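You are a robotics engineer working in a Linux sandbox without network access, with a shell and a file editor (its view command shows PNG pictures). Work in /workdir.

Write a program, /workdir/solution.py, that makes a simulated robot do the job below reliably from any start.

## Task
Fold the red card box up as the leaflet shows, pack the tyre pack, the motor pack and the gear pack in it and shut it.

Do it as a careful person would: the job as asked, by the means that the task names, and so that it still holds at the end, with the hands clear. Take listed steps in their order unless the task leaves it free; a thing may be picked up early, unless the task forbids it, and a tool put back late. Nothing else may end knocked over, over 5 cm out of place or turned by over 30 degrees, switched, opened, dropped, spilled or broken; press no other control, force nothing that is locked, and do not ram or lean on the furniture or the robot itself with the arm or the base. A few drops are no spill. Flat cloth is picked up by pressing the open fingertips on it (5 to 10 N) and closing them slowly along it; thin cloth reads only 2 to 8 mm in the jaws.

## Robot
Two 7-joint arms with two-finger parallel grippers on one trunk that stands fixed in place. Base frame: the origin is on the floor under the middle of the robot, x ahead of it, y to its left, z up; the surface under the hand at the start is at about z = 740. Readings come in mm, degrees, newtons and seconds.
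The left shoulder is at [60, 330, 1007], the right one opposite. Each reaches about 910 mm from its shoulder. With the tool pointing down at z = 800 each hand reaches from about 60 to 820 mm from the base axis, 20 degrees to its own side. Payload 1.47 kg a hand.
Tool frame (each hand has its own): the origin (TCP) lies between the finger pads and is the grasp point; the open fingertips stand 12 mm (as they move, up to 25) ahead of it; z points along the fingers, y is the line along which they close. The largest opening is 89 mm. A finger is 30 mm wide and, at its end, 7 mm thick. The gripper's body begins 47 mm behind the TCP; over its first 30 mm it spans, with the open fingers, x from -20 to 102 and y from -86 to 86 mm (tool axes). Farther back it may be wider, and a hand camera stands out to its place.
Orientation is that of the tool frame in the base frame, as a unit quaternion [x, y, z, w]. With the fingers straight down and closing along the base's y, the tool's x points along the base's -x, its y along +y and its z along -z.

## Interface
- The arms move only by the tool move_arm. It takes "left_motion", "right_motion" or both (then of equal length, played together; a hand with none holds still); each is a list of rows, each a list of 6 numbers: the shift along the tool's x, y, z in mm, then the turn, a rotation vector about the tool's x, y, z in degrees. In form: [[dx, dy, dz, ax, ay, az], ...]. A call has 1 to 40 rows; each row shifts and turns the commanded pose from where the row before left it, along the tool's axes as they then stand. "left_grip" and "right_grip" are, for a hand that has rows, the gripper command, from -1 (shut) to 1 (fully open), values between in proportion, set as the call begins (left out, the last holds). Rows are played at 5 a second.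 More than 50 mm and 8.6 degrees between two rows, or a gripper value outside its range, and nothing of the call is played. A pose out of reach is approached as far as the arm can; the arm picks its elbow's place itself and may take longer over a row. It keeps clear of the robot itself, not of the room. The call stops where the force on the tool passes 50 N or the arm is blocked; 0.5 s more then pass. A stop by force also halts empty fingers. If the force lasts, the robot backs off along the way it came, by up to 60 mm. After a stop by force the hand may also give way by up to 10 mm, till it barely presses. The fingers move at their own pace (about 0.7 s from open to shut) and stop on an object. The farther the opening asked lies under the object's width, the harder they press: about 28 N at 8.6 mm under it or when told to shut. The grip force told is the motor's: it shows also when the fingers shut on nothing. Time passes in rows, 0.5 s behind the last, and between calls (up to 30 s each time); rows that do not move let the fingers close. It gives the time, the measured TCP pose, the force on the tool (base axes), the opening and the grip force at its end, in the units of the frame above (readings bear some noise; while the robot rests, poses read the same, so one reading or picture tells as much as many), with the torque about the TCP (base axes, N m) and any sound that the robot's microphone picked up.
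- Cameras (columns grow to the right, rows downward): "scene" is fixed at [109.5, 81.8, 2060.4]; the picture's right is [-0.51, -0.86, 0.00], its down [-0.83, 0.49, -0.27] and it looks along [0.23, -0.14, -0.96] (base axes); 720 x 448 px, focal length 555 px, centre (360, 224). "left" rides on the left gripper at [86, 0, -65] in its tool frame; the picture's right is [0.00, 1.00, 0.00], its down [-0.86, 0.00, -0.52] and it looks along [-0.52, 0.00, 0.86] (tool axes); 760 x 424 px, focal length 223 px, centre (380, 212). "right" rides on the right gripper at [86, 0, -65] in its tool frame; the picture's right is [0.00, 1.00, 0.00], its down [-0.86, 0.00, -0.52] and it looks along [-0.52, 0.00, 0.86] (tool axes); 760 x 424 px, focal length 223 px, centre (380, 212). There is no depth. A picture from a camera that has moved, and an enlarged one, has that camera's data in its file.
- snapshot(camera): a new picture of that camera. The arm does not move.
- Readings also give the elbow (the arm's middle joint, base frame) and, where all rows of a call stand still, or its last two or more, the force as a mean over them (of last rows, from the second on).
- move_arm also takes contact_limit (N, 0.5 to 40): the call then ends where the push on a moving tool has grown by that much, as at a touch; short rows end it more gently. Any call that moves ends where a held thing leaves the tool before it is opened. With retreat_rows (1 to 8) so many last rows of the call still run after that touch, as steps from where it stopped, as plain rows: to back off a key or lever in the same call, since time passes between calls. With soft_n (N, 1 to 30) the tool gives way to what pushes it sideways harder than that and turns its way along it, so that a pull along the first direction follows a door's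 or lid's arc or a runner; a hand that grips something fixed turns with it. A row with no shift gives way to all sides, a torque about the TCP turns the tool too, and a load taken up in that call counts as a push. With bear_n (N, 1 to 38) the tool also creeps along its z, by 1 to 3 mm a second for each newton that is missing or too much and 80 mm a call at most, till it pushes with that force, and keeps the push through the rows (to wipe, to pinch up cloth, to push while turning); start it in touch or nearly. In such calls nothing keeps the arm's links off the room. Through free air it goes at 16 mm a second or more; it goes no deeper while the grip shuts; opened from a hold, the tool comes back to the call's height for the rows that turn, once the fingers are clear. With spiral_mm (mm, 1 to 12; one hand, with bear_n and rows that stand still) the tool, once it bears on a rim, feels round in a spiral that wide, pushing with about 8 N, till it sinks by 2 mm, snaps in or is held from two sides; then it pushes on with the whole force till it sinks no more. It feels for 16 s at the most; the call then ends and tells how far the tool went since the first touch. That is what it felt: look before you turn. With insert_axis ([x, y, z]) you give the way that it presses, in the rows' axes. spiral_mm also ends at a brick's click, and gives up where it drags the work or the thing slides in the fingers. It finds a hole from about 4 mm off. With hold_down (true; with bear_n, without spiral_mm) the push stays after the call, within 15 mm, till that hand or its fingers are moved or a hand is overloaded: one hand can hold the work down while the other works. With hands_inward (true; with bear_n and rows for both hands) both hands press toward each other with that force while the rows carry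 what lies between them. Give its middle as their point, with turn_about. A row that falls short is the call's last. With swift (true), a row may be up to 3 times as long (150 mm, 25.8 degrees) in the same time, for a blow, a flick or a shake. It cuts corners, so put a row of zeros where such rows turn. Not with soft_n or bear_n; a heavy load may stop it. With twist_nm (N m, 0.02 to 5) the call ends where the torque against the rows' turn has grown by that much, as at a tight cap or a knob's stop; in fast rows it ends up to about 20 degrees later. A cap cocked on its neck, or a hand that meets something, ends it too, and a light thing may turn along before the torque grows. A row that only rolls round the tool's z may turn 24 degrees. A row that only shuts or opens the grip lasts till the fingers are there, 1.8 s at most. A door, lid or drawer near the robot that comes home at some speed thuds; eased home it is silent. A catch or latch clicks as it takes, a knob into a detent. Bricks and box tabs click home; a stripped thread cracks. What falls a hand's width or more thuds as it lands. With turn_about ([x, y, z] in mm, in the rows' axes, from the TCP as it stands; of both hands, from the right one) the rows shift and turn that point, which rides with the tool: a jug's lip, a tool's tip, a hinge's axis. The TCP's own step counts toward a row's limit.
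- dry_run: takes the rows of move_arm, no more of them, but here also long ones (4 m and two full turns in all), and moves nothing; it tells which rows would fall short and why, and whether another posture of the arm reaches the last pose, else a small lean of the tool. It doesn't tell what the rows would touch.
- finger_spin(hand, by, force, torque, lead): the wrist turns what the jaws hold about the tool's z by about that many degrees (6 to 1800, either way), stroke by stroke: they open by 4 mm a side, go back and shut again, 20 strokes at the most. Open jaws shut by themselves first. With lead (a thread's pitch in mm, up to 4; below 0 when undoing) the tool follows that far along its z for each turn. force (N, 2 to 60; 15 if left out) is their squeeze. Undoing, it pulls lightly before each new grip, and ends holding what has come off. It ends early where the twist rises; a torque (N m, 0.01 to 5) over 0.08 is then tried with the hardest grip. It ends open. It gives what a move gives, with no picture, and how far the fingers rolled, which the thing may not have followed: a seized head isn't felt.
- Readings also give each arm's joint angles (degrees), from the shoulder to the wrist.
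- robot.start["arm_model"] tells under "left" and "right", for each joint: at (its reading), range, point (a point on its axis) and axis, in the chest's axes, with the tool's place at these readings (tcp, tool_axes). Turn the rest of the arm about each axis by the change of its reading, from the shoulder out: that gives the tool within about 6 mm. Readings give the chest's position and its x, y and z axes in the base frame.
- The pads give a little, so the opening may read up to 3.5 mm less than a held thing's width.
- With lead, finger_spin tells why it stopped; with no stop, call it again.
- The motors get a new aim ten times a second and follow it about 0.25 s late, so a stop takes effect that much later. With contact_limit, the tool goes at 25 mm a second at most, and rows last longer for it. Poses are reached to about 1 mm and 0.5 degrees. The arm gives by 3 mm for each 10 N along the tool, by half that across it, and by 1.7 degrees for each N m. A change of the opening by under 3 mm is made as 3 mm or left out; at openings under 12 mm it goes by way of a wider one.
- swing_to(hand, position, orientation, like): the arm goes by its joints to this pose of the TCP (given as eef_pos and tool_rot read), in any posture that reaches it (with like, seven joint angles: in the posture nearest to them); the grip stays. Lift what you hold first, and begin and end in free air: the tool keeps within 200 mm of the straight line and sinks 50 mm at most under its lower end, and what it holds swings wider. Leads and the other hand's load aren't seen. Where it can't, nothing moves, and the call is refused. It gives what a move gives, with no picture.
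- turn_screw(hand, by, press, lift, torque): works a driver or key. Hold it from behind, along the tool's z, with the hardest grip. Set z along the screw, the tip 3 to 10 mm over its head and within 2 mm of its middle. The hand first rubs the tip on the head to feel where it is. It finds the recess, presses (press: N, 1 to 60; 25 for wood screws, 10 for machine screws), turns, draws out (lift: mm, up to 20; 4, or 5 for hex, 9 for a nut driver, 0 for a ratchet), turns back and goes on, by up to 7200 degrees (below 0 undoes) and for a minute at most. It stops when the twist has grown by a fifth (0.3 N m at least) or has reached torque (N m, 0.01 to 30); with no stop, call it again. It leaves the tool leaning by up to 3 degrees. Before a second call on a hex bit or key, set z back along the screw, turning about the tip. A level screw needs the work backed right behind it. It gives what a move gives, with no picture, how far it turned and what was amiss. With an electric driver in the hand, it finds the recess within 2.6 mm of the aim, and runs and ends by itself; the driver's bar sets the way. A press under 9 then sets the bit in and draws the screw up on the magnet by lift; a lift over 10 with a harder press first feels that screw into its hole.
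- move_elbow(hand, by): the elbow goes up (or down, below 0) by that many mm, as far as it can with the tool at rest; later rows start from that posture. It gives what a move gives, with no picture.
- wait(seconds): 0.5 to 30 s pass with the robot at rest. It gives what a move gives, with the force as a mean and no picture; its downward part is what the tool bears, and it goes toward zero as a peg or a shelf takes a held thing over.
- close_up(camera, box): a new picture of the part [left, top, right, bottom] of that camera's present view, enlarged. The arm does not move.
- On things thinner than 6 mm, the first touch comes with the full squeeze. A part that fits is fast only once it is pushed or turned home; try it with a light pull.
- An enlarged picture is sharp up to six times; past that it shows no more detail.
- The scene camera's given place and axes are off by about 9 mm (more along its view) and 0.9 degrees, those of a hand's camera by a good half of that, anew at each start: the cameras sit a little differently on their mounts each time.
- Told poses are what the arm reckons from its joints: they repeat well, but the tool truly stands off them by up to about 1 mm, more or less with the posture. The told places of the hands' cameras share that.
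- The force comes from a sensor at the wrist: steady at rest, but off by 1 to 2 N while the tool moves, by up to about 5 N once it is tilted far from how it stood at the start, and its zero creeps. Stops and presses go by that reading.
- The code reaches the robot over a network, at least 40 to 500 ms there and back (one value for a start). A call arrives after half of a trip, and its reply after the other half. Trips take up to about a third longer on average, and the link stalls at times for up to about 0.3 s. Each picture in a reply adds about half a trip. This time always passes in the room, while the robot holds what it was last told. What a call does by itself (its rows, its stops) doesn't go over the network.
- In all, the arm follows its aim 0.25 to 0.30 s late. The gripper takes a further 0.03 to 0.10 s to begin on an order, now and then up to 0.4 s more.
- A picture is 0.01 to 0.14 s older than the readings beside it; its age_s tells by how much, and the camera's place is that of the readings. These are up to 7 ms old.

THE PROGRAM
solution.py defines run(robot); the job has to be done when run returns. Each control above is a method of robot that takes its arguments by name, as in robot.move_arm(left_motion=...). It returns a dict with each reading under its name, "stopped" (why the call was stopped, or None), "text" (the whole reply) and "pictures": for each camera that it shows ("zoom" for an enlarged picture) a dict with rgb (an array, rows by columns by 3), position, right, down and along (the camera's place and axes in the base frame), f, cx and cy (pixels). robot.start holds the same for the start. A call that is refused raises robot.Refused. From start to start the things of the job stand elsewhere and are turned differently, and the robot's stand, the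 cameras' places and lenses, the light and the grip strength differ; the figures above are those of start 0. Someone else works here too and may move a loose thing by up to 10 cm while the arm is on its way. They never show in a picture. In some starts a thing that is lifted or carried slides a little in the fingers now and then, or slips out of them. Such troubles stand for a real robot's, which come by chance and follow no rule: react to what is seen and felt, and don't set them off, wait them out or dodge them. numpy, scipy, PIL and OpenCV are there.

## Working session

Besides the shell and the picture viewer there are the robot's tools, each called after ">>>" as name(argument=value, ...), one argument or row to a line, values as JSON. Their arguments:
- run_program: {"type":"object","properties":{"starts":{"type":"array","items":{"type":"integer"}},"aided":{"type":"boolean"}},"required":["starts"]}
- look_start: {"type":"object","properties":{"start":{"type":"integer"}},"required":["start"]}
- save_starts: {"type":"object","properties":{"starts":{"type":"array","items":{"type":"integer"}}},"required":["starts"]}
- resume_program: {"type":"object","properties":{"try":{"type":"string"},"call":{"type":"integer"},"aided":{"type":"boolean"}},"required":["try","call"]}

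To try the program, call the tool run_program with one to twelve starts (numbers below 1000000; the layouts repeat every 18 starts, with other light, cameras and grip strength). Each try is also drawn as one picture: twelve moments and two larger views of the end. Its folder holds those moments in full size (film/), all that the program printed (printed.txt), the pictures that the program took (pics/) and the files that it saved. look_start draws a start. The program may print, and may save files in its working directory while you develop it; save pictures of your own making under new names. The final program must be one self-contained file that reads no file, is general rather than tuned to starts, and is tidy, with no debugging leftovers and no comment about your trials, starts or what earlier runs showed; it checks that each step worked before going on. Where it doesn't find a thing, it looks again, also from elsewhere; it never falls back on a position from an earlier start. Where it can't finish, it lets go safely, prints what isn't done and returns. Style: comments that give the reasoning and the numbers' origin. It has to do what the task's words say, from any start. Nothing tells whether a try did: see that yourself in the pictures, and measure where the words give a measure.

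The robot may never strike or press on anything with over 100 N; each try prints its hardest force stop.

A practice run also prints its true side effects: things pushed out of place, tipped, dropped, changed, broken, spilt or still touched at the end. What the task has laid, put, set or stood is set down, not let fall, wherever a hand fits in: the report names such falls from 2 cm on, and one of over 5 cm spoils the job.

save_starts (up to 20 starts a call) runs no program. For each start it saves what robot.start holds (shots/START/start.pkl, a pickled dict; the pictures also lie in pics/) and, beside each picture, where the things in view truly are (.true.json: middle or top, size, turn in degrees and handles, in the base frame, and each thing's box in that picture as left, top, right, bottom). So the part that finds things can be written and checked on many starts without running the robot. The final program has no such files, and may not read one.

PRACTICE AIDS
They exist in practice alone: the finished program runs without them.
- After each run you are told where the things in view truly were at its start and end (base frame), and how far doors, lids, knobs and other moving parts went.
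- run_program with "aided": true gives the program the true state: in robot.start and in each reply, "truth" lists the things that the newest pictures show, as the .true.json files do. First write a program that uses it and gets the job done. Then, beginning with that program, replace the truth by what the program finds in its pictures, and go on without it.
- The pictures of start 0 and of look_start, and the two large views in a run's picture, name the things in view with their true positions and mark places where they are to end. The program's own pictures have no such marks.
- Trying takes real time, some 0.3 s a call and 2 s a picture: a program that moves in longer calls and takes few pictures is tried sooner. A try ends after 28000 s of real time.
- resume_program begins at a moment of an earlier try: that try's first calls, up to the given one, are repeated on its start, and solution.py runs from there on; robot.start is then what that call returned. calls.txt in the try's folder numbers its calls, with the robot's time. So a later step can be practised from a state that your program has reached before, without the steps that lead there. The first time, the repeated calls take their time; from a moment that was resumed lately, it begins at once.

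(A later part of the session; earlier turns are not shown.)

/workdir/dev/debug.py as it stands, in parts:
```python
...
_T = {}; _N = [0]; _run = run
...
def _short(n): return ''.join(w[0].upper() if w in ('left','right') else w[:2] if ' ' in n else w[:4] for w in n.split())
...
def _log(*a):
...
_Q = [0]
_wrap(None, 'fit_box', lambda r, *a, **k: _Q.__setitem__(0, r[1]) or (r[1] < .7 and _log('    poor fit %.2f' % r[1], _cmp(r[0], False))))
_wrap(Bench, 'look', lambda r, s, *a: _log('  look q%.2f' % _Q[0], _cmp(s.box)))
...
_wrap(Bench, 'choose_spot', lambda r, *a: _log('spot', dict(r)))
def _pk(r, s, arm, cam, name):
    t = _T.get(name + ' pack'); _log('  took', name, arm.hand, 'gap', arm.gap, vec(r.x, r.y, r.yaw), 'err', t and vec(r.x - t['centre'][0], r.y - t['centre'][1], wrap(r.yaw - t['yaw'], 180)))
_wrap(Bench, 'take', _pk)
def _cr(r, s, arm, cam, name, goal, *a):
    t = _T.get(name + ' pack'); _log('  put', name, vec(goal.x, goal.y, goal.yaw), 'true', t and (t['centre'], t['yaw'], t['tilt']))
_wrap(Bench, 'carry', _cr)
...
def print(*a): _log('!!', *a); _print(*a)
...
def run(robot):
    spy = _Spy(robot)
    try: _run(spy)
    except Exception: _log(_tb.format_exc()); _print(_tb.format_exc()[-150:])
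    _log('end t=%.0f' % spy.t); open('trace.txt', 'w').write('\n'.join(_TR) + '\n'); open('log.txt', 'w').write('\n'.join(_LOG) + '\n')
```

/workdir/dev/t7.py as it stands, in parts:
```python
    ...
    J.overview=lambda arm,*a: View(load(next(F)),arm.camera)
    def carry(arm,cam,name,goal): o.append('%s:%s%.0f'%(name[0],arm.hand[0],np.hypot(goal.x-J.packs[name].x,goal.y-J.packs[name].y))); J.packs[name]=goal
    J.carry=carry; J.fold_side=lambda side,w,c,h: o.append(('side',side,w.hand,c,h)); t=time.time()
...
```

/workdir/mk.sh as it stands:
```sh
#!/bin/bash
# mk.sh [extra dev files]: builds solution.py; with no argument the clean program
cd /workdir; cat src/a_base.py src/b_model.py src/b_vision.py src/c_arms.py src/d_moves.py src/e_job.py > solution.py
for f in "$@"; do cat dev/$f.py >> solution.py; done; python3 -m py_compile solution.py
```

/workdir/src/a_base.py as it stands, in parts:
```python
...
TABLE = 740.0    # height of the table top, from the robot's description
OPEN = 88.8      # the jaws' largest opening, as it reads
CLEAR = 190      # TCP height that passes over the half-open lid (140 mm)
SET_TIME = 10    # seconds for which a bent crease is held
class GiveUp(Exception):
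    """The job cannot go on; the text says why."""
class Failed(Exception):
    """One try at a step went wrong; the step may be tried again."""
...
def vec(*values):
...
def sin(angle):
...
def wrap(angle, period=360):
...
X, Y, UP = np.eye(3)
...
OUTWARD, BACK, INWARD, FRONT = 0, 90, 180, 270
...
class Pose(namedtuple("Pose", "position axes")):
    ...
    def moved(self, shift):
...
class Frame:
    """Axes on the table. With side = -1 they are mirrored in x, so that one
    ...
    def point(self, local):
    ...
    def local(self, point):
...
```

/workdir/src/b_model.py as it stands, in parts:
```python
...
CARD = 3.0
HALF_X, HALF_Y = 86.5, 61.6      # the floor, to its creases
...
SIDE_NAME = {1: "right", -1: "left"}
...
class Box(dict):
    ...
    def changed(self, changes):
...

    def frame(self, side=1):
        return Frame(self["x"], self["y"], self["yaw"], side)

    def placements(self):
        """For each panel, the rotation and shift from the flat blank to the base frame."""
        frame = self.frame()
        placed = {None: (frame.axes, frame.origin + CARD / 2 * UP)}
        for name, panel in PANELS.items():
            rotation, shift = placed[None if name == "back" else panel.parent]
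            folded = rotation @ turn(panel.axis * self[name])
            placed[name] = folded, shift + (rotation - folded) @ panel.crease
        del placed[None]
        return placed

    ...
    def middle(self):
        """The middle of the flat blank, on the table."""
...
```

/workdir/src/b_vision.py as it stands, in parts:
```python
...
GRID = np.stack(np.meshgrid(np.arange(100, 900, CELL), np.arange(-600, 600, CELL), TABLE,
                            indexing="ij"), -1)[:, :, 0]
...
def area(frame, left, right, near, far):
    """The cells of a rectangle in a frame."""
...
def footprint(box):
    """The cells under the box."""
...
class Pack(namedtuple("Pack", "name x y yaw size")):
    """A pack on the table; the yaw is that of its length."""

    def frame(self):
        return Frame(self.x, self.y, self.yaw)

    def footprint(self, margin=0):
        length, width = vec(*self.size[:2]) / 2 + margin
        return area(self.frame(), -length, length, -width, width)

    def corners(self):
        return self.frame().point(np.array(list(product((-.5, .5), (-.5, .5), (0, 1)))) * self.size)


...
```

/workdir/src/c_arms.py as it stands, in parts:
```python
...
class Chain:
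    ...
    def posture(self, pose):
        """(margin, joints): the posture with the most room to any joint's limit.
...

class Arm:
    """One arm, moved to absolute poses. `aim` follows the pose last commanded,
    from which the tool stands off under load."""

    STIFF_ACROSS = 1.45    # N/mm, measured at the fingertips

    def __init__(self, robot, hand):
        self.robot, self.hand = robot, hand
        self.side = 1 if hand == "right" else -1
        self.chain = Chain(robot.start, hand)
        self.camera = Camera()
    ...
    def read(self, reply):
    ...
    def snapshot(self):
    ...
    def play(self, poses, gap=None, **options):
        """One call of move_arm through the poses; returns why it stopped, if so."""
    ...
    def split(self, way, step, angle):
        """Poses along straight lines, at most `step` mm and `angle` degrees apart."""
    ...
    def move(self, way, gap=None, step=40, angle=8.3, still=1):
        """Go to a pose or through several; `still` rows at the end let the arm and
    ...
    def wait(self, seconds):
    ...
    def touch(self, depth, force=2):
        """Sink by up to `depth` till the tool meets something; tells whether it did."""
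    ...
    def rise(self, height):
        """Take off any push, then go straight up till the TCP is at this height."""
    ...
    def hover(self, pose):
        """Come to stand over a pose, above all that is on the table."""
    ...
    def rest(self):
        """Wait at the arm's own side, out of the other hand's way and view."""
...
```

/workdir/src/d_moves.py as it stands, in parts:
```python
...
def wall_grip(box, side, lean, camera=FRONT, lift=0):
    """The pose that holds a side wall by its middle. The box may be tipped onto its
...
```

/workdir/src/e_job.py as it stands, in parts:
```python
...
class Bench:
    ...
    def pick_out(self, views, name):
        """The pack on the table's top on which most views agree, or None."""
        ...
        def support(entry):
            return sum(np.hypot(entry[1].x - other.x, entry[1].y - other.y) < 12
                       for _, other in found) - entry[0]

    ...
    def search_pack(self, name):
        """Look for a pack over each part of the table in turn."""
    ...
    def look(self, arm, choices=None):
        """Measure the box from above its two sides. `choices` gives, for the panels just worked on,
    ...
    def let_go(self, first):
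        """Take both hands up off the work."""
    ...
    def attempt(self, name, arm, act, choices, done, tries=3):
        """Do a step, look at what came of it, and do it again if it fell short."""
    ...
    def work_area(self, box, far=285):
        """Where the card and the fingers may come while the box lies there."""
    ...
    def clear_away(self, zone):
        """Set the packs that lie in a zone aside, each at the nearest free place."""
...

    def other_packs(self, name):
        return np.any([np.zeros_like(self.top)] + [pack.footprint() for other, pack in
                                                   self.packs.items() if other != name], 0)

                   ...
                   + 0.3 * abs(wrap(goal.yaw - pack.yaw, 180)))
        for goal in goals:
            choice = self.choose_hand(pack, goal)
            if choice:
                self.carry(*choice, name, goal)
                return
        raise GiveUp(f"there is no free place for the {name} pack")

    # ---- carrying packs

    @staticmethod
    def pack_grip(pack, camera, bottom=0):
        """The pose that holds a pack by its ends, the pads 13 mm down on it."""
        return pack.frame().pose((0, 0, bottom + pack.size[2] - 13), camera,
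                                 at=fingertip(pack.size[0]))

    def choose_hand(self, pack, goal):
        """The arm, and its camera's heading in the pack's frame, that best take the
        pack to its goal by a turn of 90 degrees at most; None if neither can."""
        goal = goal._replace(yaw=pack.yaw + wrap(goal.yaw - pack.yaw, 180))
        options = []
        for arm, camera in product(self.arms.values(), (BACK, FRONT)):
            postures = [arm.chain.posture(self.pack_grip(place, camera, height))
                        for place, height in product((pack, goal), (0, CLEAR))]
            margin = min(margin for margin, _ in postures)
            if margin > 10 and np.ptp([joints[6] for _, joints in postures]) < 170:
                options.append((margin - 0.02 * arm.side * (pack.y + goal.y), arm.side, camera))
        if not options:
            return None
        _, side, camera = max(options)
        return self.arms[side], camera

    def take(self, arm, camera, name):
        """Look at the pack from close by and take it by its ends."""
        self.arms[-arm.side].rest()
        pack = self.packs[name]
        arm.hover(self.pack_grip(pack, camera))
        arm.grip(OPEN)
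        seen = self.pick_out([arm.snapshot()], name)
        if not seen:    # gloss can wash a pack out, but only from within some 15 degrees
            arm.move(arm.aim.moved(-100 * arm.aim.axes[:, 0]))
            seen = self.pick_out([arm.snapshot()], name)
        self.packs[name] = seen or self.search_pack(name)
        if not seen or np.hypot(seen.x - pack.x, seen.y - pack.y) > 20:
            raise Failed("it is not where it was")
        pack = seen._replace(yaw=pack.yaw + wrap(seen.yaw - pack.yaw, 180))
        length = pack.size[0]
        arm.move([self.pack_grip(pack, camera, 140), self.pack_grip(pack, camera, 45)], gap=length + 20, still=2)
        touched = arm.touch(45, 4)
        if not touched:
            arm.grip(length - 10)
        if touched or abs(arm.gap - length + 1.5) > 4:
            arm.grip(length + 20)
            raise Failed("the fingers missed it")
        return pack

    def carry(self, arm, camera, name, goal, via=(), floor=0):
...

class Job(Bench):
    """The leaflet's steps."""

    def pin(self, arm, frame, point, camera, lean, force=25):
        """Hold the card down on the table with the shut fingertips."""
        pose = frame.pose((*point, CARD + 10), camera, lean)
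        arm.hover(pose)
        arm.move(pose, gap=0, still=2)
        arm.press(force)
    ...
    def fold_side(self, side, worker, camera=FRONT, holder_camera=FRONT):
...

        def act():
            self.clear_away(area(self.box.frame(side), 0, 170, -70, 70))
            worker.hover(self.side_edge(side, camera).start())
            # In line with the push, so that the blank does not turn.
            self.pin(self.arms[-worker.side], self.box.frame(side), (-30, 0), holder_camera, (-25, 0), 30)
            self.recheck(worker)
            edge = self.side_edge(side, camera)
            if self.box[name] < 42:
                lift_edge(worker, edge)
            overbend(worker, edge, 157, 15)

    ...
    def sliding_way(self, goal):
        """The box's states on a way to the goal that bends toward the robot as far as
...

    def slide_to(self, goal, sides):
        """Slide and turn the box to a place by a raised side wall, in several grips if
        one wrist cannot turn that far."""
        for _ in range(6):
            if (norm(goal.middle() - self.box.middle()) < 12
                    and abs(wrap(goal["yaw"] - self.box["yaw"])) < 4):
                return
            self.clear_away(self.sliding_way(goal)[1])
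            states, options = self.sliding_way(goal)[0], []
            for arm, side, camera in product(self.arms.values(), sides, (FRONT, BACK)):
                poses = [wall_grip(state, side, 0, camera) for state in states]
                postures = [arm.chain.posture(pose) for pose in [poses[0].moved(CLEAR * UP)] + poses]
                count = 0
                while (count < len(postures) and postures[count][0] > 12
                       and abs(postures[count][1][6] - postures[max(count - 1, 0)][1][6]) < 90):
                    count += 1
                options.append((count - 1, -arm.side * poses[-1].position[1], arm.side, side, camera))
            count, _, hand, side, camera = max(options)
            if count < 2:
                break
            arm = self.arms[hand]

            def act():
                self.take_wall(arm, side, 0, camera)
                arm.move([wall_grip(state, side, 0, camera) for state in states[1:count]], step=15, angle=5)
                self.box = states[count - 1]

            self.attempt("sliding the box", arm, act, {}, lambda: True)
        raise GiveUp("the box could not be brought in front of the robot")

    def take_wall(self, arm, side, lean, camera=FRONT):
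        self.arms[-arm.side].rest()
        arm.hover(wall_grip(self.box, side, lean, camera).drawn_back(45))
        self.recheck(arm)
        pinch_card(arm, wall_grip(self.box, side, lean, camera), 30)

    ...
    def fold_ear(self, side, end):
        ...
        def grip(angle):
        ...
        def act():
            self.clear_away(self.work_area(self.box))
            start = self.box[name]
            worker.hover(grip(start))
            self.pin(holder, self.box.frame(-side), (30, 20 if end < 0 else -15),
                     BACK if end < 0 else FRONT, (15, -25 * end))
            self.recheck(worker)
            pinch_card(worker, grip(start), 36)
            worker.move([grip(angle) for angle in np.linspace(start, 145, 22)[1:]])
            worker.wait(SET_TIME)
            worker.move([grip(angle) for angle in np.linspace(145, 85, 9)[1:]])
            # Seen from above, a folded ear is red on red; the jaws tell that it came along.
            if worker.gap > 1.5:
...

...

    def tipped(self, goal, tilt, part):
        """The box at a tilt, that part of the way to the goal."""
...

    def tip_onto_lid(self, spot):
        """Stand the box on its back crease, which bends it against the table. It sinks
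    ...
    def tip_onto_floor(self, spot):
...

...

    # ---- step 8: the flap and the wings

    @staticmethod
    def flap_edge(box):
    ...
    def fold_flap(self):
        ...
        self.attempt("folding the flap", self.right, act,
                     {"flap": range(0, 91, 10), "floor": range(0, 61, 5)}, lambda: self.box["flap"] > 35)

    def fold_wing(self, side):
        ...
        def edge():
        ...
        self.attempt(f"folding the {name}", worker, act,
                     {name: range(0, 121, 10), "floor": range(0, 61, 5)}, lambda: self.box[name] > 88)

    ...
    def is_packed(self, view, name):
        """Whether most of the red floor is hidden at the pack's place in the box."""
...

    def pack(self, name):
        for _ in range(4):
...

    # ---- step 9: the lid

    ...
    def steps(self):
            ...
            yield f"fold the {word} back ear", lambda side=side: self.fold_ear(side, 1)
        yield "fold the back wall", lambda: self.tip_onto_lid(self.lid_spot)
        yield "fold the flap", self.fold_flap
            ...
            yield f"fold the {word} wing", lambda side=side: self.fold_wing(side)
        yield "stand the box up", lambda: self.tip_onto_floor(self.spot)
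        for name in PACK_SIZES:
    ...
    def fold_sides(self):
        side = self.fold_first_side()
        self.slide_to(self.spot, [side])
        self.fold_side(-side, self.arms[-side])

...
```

```bash
cd /workdir && python3 - <<'E'
p='src/b_model.py'; s=open(p).read()
s=s.replace('''    def frame(self, side=1):
        return Frame(self["x"], self["y"], self["yaw"], side)
''','''    def frame(self, side=1):
        return Frame(self["x"], self["y"], self["yaw"], side)

    def toward(self, goal, part, floor):
        """The box that part of the way to another place, its floor at a tilt."""
        return self.changed({"x": self["x"] + part * (goal["x"] - self["x"]),
                             "y": self["y"] + part * (goal["y"] - self["y"]),
                             "yaw": self["yaw"] + part * wrap(goal["yaw"] - self["yaw"]), "floor": floor})

    def is_near(self, goal, distance, angle):
        return (norm(goal.middle() - self.middle()) < distance
                and abs(wrap(goal["yaw"] - self["yaw"])) < angle)
''')
open(p,'w').write(s)

p='src/b_vision.py'; s=open(p).read()
s=s.replace('''    """A pack on the table; the yaw is that of its length."""

''','''    """A pack on the table. It is gripped across its first size, which lies along the yaw."""

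    def crosswise(self):
        length, width, height = self.size
        return self._replace(yaw=self.yaw + 90, size=(width, length, height))

    def like(self, other):
        """The same pack, described with the yaw and the order of sizes nearest to another's."""
        pack = self.crosswise() if other.size[0] < other.size[1] else self
        return pack._replace(yaw=other.yaw + wrap(pack.yaw - other.yaw, 180))

    def distance(self, other):
        return np.hypot(self.x - other.x, self.y - other.y)

''')
open(p,'w').write(s)

p='src/e_job.py'; s=open(p).read()
s=s.replace('''            return sum(np.hypot(entry[1].x - other.x, entry[1].y - other.y) < 12
                       for _, other in found) - entry[0]''','''            return sum(entry[1].distance(other) < 12 for _, other in found) - entry[0]''')
a=s.index("    def other_packs(self, name):"); b=s.index("    # ---- carrying packs")
s=s[:a]+'''    def obstacles(self, name):
        """The cells of all that stands up from the table, but for one pack."""
        cells_taken = [pack.footprint() for other, pack in self.packs.items() if other != name]
        if "right side" in self.box or "left side" in self.box:
            cells_taken.append(footprint(self.box))
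        return np.any([self.blocked()] + cells_taken, 0)

    def crowding(self, pack):
        """How many cells are taken where the open fingers have to come down."""
        reach = pack.size[0] / 2 + 24
        return np.sum(area(pack.frame(), -reach, reach, -16, 16) & self.obstacles(pack.name)
                      & ~pack.footprint(2))

    def set_aside(self, name, zone):
        """Put a pack at the nearest place outside a zone where its ends are free."""
        pack = self.packs[name]
        zone = zone | self.reserved | footprint(self.box) | ~self.top
        goals = []
        for yaw in (0, 90):    # its length along the base's x or y
            taken = 0
            for forbidden, extra in ((zone, (24, 24, 0)), (self.obstacles(name), (70, 20, 0))):
                shape = Pack(name, *GRID[25, 25, :2], yaw, vec(*pack.size) + extra).footprint()[:51, :51]
                taken = taken | cv2.dilate(forbidden.astype(np.uint8), shape.astype(np.uint8))
            goals += [pack._replace(x=x, y=y, yaw=yaw) for x, y, _ in GRID[::2, ::2][taken[::2, ::2] == 0]]
        goals.sort(key=lambda goal: goal.distance(pack) + 0.3 * abs(wrap(goal.yaw - pack.yaw, 180)))
        held = min(pack, pack.crosswise(), key=self.crowding)
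        for goal in goals:
            choice = self.choose_hand(held, goal.like(held))
            if choice:
                self.carry(*choice, held, goal)
                return
        raise GiveUp(f"there is no free place for the {name} pack")

'''+s[b:]
a=s.index("    def choose_hand(self"); b=s.index("class Job(Bench)")
s=s[:a]+'''    def choose_hand(self, pack, goal):
        """The arm, and its camera's heading in the pack's frame, that best take the pack
        to its goal: on the arm's own side, the camera clear of what stands near.
        None if neither arm can."""
        options, blocked = [], self.blocked()
        for arm, camera in product(self.arms.values(), (BACK, FRONT)):
            postures = [arm.chain.posture(self.pack_grip(place, camera, height))
                        for place, height in product((pack, goal), (0, CLEAR))]
            margin = min(margin for margin, _ in postures)
            if margin > 8 and np.ptp([joints[6] for _, joints in postures]) < 170:
                cramped = sum(np.sum(area(place.frame(), -45, 45, 0, 110 * sin(camera)) & blocked)
                              for place in (pack, goal))
                options.append((margin - 0.1 * arm.side * (pack.y + goal.y) - 0.1 * cramped, arm.side, camera))
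        if not options:
            return None
        _, side, camera = max(options)
        return self.arms[side], camera

    def take(self, arm, camera, pack):
        """Look at the pack from close by and take it; returns it as seen."""
        name, span = pack.name, pack.size[0]
        self.arms[-arm.side].rest()
        arm.hover(self.pack_grip(pack, camera))
        arm.grip(OPEN)
        seen = self.pick_out([arm.snapshot()], name)
        if not seen:    # gloss can wash a pack out, but only from within some 15 degrees
            arm.move(arm.aim.moved(-100 * arm.aim.axes[:, 0]))
            seen = self.pick_out([arm.snapshot()], name)
        self.packs[name] = seen or self.search_pack(name)
        if not seen or seen.distance(pack) > 20:
            raise Failed("it is not where it was")
        pack = seen.like(pack)
        arm.move([self.pack_grip(pack, camera, 140), self.pack_grip(pack, camera, 45)], gap=span + 20, still=2)
        touched = arm.touch(45, 4)
        if not touched:
            arm.grip(span - 10)
        if touched or not self.holds(arm, pack):
            arm.grip(span + 20)
            raise Failed("the fingers missed it")
        return pack

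    @staticmethod
    def holds(arm, pack):
        return abs(arm.gap - pack.size[0] + 1.5) < 4    # the pads give by up to 3.5 mm

    def carry(self, arm, camera, pack, goal, via=(), floor=0):
        """Carry a pack to its goal, low in case it slips, and set it down by touch."""
        pack = self.take(arm, camera, pack)
        yaw, way = goal.like(pack).yaw, []
        for x, y in [*via, (goal.x, goal.y)]:
            start, pack = pack, pack._replace(x=x, y=y, yaw=yaw)
            height = self.carrying_height(start, pack)
            way += [self.pack_grip(place, camera, height) for place in (start, pack)]
        way.append(self.pack_grip(pack, camera, floor + 14))
        carried = all(not arm.play(arm.split(pose, 25, 8)) and self.holds(arm, pack) for pose in way)
        if self.holds(arm, pack):
            arm.move(arm.aim)
            arm.touch(arm.aim.position[2] - self.pack_grip(pack, camera, floor - 4).position[2], 3)
        arm.grip(pack.size[0] + 6)
        arm.rise(CLEAR)
        x, y, _ = arm.aim.position
        self.packs[pack.name] = goal._replace(x=x, y=y)
        if not carried:
            raise Failed("it slipped out of the fingers")

    def carrying_height(self, start, end):
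        """Just over what stands on this stretch: walls are 43 mm high, packs and the tray 24."""
        stretch = np.any([start._replace(x=x, y=y, size=(100, 80, 0)).footprint() for x, y in
                          np.linspace((start.x, start.y), (end.x, end.y), 12)], 0) & self.obstacles(start.name)
        return 48 if (stretch & footprint(self.box)).any() else 32 if stretch.any() else 12


'''+s[b:]
a=s.index("    def slide_to(self"); b=s.index("    def take_wall(")
s=s[:a]+'''    def slide_to(self, goal):
        """Slide and turn the box to a place by a raised side wall, in several grips if
        one wrist cannot turn that far."""
        sides = [side for side, word in SIDE_NAME.items() if self.box[word + " side"] > 60]
        lean = -35 if self.box["floor"] > 10 else 0    # the hand leans less than a tipped box
        for _ in range(6):
            if self.box.is_near(goal, 12, 4):
                return
            self.clear_away(self.sliding_way(goal)[1])
            states, options = self.sliding_way(goal)[0], []
            for arm, side, camera in product(self.arms.values(), sides, (FRONT, BACK)):
                poses = [wall_grip(state, side, lean, camera) for state in states]
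                count = arm.chain.follows([poses[0].moved(CLEAR * UP)] + poses) - 1
                options.append((count, -arm.side * poses[-1].position[1], arm.side, side, camera))
            count, _, hand, side, camera = max(options)
            if count < 2:
                break
            arm = self.arms[hand]

            def act():
                self.take_wall(arm, side, lean, camera)
                arm.move([wall_grip(state, side, lean, camera) for state in states[1:count]], step=15, angle=5)
                self.box = states[count - 1]

            self.attempt("sliding the box", arm, act, {}, lambda: True)
        raise GiveUp("the box could not be brought in front of the robot")

    def make_room(self, spot):
        """Bring the box back to its spot if it has strayed, and the packs away from it."""
        if not self.box.is_near(spot, 25, 8):
            self.slide_to(spot)
        self.clear_away(self.work_area(self.box))

'''+s[b:]
s=s.replace('''        self.slide_to(self.spot, [side])
''','''        self.slide_to(self.spot)
''')
# make_room in the steps
s=s.replace('''            self.clear_away(self.work_area(self.box))
            start = self.box[name]''','''            self.make_room(self.spot)
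            start = self.box[name]''')
s=s.replace('''            self.clear_away(self.work_area(self.box))
            self.take_wall(self.right, 1, 20)''','''            self.make_room(self.spot)
            self.take_wall(self.right, 1, 20)''')
s=s.replace('''            self.clear_away(self.work_area(self.box))
            self.right.hover(front_pose''','''            self.make_room(self.spot)
            self.right.hover(front_pose''')
s=s.replace('''            self.clear_away(self.work_area(self.box))
            worker.hover(edge().start())''','''            self.lay_on_lid()
            worker.hover(edge().start())''')
s=s.replace('''        def act():
            self.right.hover(self.flap_edge(self.box).start())''','''        def act():
            self.lay_on_lid()
            self.right.hover(self.flap_edge(self.box).start())''')
a=s.index("    def tipped(self"); b=s.index("    # ---- step 8")
s=s[:a]+'''    def fold_back(self):
        """Stand the box on its back crease, which bends it against the table. It sinks
        back to about 43 degrees and stays so, the lid flat and free to work on."""
        def act():
            self.make_room(self.spot if self.box["floor"] < 10 else self.lid_spot)
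            self.clear_away(self.work_area(self.lid_spot))
            self.take_wall(self.right, 1, -35)
            start = self.box["floor"]
            rising = [self.box.toward(self.lid_spot, min(1, (a - start) / 40), a)
                      for a in np.linspace(start, 88, 18)[1:]]
            sinking = [self.box.toward(self.lid_spot, 1, a) for a in (80, 72, 64, 56, 48)]
            self.right.move([wall_grip(state, 1, -35, lift=1) for state in rising], step=15, angle=6)
            self.right.wait(SET_TIME)
            self.right.move([wall_grip(state, 1, -35, lift=1) for state in sinking])
            self.box = sinking[-1]

        self.attempt("folding the back wall", self.right, act, {"floor": range(0, 61, 5)},
                     lambda: self.box["floor"] > 30)

    def lay_on_lid(self):
        """See to it that the box still lies on its lid, with room around it."""
        if self.box["floor"] < 25:
            self.fold_back()
        self.make_room(self.lid_spot)

    def stand_up(self):
        def act():
            self.clear_away(self.work_area(self.spot) | self.work_area(self.box))
            self.take_wall(self.right, 1, -30)
            start = self.box["floor"]
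            states = [self.box.toward(self.spot, part, start * (1 - part)) for part in np.linspace(0, 1, 9)[1:]]
            self.right.move([wall_grip(state, 1, -30, lift=min(1, state["floor"])) for state in states], step=15)
            self.box = states[-1].changed({"back": max(start, self.box["back"])})

        self.attempt("standing the box on its floor", self.right, act,
                     {"floor": range(0, 61, 10), "back": range(0, 61, 5)}, lambda: self.box["floor"] < 5)
        self.box["floor"] = 0
        self.locked += ("floor",)

'''+s[b:]
s=s.replace('lambda: self.tip_onto_lid(self.lid_spot)','self.fold_back').replace('lambda: self.tip_onto_floor(self.spot)','self.stand_up')
a=s.index("    def pack(self, name):"); b=s.index("    # ---- step 9")
s=s[:a]+'''    def put_in(self, name):
        """One try at carrying a pack to its place in the box; returns the arm used."""
        if not self.box.is_near(self.spot, 25, 8):
            self.slide_to(self.spot)
        pack, frame = self.packs[name], self.box.frame()
        across, along, _ = frame.local(vec(pack.x, pack.y, TABLE))
        inside = abs(across) < HALF_X and abs(along) < HALF_Y
        goal = Pack(name, *frame.point((self.SLOTS[name], 2, 0))[:2], self.box["yaw"] + 90, pack.size)
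        choice = self.choose_hand(pack, goal.like(pack))
        if not inside and (not choice or self.crowding(pack) > self.crowding(pack.crosswise()) + 3):
            self.set_aside(name, pack.footprint())
            raise Failed("it had to be set out first")
        if not choice:
            raise GiveUp(f"neither hand can bring the {name} pack into the box")
        # In from the side, far enough out for the hand's camera to pass the raised lid.
        via = frame.point([(np.sign(across) * x, 2, 0) for x in (np.clip(abs(across), 200, 215), 145)])
        self.carry(*choice, pack, goal, () if inside else via[:, :2], CARD)

    def pack(self, name):
        for _ in range(6):
            try:
                self.put_in(name)
            except Failed as reason:
                print(f"packing the {name} pack: {reason}")
            self.let_go(self.right)
            arm = min(self.arms.values(), key=lambda arm: abs(arm.aim.position[1]))
            if all(self.is_packed(view, name) for view in self.look(arm)):
                del self.packs[name]
                return
        raise GiveUp(f"the {name} pack could not be put in")

'''+s[b:]
s=s.replace('''        """One try at carrying a pack to its place in the box; returns the arm used."""''','''        """One try at carrying a pack to its place in the box."""''')
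open(p,'w').write(s)

p='src/c_arms.py'; s=open(p).read()
s=s.replace('''

class Arm:''','''
    def follows(self, poses):
        """How many of the poses the arm can pass through before a joint nears its limit."""
        roll = None
        for count, pose in enumerate(poses):
            margin, joints = self.posture(pose)
            if margin < 12 or roll is not None and abs(joints[6] - roll) > 90:
                return count
            roll = joints[6]
        return len(poses)


class Arm:''')
open(p,'w').write(s)
p='dev/debug.py'; s=open(p).read()
s=s.replace("def _pk(r, s, arm, cam, name):\n","def _pk(r, s, arm, cam, pack):\n    name = pack.name\n").replace("def _cr(r, s, arm, cam, name, goal, *a):\n","def _cr(r, s, arm, cam, pack, goal, *a):\n    name = pack.name\n").replace("r[1] < .7 and","r[1] < .62 and")
s=s.replace("    _log('end t=%.0f' % spy.t)","    _log('end t=%.0f' % spy.t, 'FINAL', ' '.join('%s=%.0f' % (_short(n), t['now']) for n, t in _T.items() if 'now' in t and n in ('lid', 'back', 'flap', 'front', 'inner')))")
open(p,'w').write(s)
E
sed -i 's/def carry(arm,cam,name,goal): o.append/def carry(arm,cam,pk,goal): name=pk.name; o.append/; s/J.other_packs(..)\*255/np.any([p.footprint() for p in J.packs.values()],0)*255/; s/name\[0\],arm.hand\[0\]/name[0]+"x"*(pk.size[0]<pk.size[1]),arm.hand[0]/' dev/t7.py; ./mk.sh debug; python3 dev/t7.py; grep -n "def bring_lid_over" -A26 src/e_job.py | head -5
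cat > sum.sh <<'E'
#!/bin/bash
# sum.sh NNN: what went wrong in each try of a batch
cd /workdir; for r in $(ls -d runs/$1_* | sort -t t -k3 -n); do echo "${r#runs/}: $(grep -a '!!\|poor\|stop \|heard\|end t\|Error' $r/log.txt | grep -v 'heard click, click$\|row [1-6] .*left the tool' | sed -E 's/ +/ /g; s/stopped in row//; s/; the commanded.*//' | cut -c1-${2:-110} | tr '\n' '|')"; done
E
chmod +x sum.sh
```

```text
0 [416, 0] [370, 0] ['m:l34', 'g:l44', ('side', 1, 'right', 90, 90)] 2.9
1 [416, 0] [370, 0] ['g:l75', ('side', 1, 'right', 90, 90)] 2.5
2 [380, 0] [334, 24] ['t:r32', 'g:r17', ('side', 1, 'right', 90, 90)] 2.0
3 [464, 0] [388, -36] ['t:r76', 'g:l38', ('side', 1, 'right', 90, 90)] 3.6
4 [368, -12] [316, -12] ['t:r356', ('side', 1, 'right', 270, 270)] 2.4
5 [416, 0] [370, 0] ['t:r18', ('side', 1, 'right', 90, 90)] 2.0
6 [416, 0] [370, 0] ['t:r29', ('side', 1, 'right', 90, 90)] 2.4
7 [416, 0] [370, 0] ['t:r67', ('side', 1, 'right', 270, 90)] 2.4
8 [464, 0] [388, -36] ['m:l14', ('side', 1, 'right', 90, 90)] 3.7
9 [380, 0] [340, 0] ['m:r59', 'g:l40', ('side', 1, 'right', 90, 270)] 2.3
10 [380, 0] [352, 0] ['t:r52', ('side', 1, 'right', 270, 90)] 1.9
11 [416, 0] [370, 0] ['t:r109', ('side', 1, 'right', 90, 90)] 2.0
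559:    def bring_lid_over(self):
560-        """The left hand pushes the back wall up and the lid over from behind, while the
561-        right one keeps the box down by its front wall."""
562-        frame, edge = self.box.frame(-1), fingertip() - 15 * X
563-
```

```bash
cd /workdir && python3 - <<'E'
p='src/e_job.py'; s=open(p).read()
s=s.replace('''    def fold_back(self):''','''    # The box either lies on its lid, its floor tilted, or stands with the lid raised.
    TIPPED = {"floor": range(0, 61, 5), "back": range(0, 61, 10)}

    def fold_back(self):''')
s=s.replace('''            self.box = sinking[-1]

        self.attempt("folding the back wall", self.right, act, {"floor": range(0, 61, 5)},
                     lambda: self.box["floor"] > 30)''','''            self.box = sinking[-1].changed({"back": 0})

        self.attempt("folding the back wall", self.right, act, self.TIPPED, lambda: self.box["floor"] > 30)''')
s=s.replace('''act,
                     {"floor": range(0, 61, 10), "back": range(0, 61, 5)}, lambda: self.box["floor"] < 5)''','''act, self.TIPPED, lambda: self.box["floor"] < 5)''')
s=s.replace('''{"flap": range(0, 91, 10), "floor": range(0, 61, 5)}''','''{"flap": range(0, 91, 10), **self.TIPPED}''')
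s=s.replace('''{name: range(0, 121, 10), "floor": range(0, 61, 5)}''','''{name: range(0, 121, 10), **self.TIPPED}''')
open(p,'w').write(s)
E
./mk.sh debug
```

```text
(no output)
```

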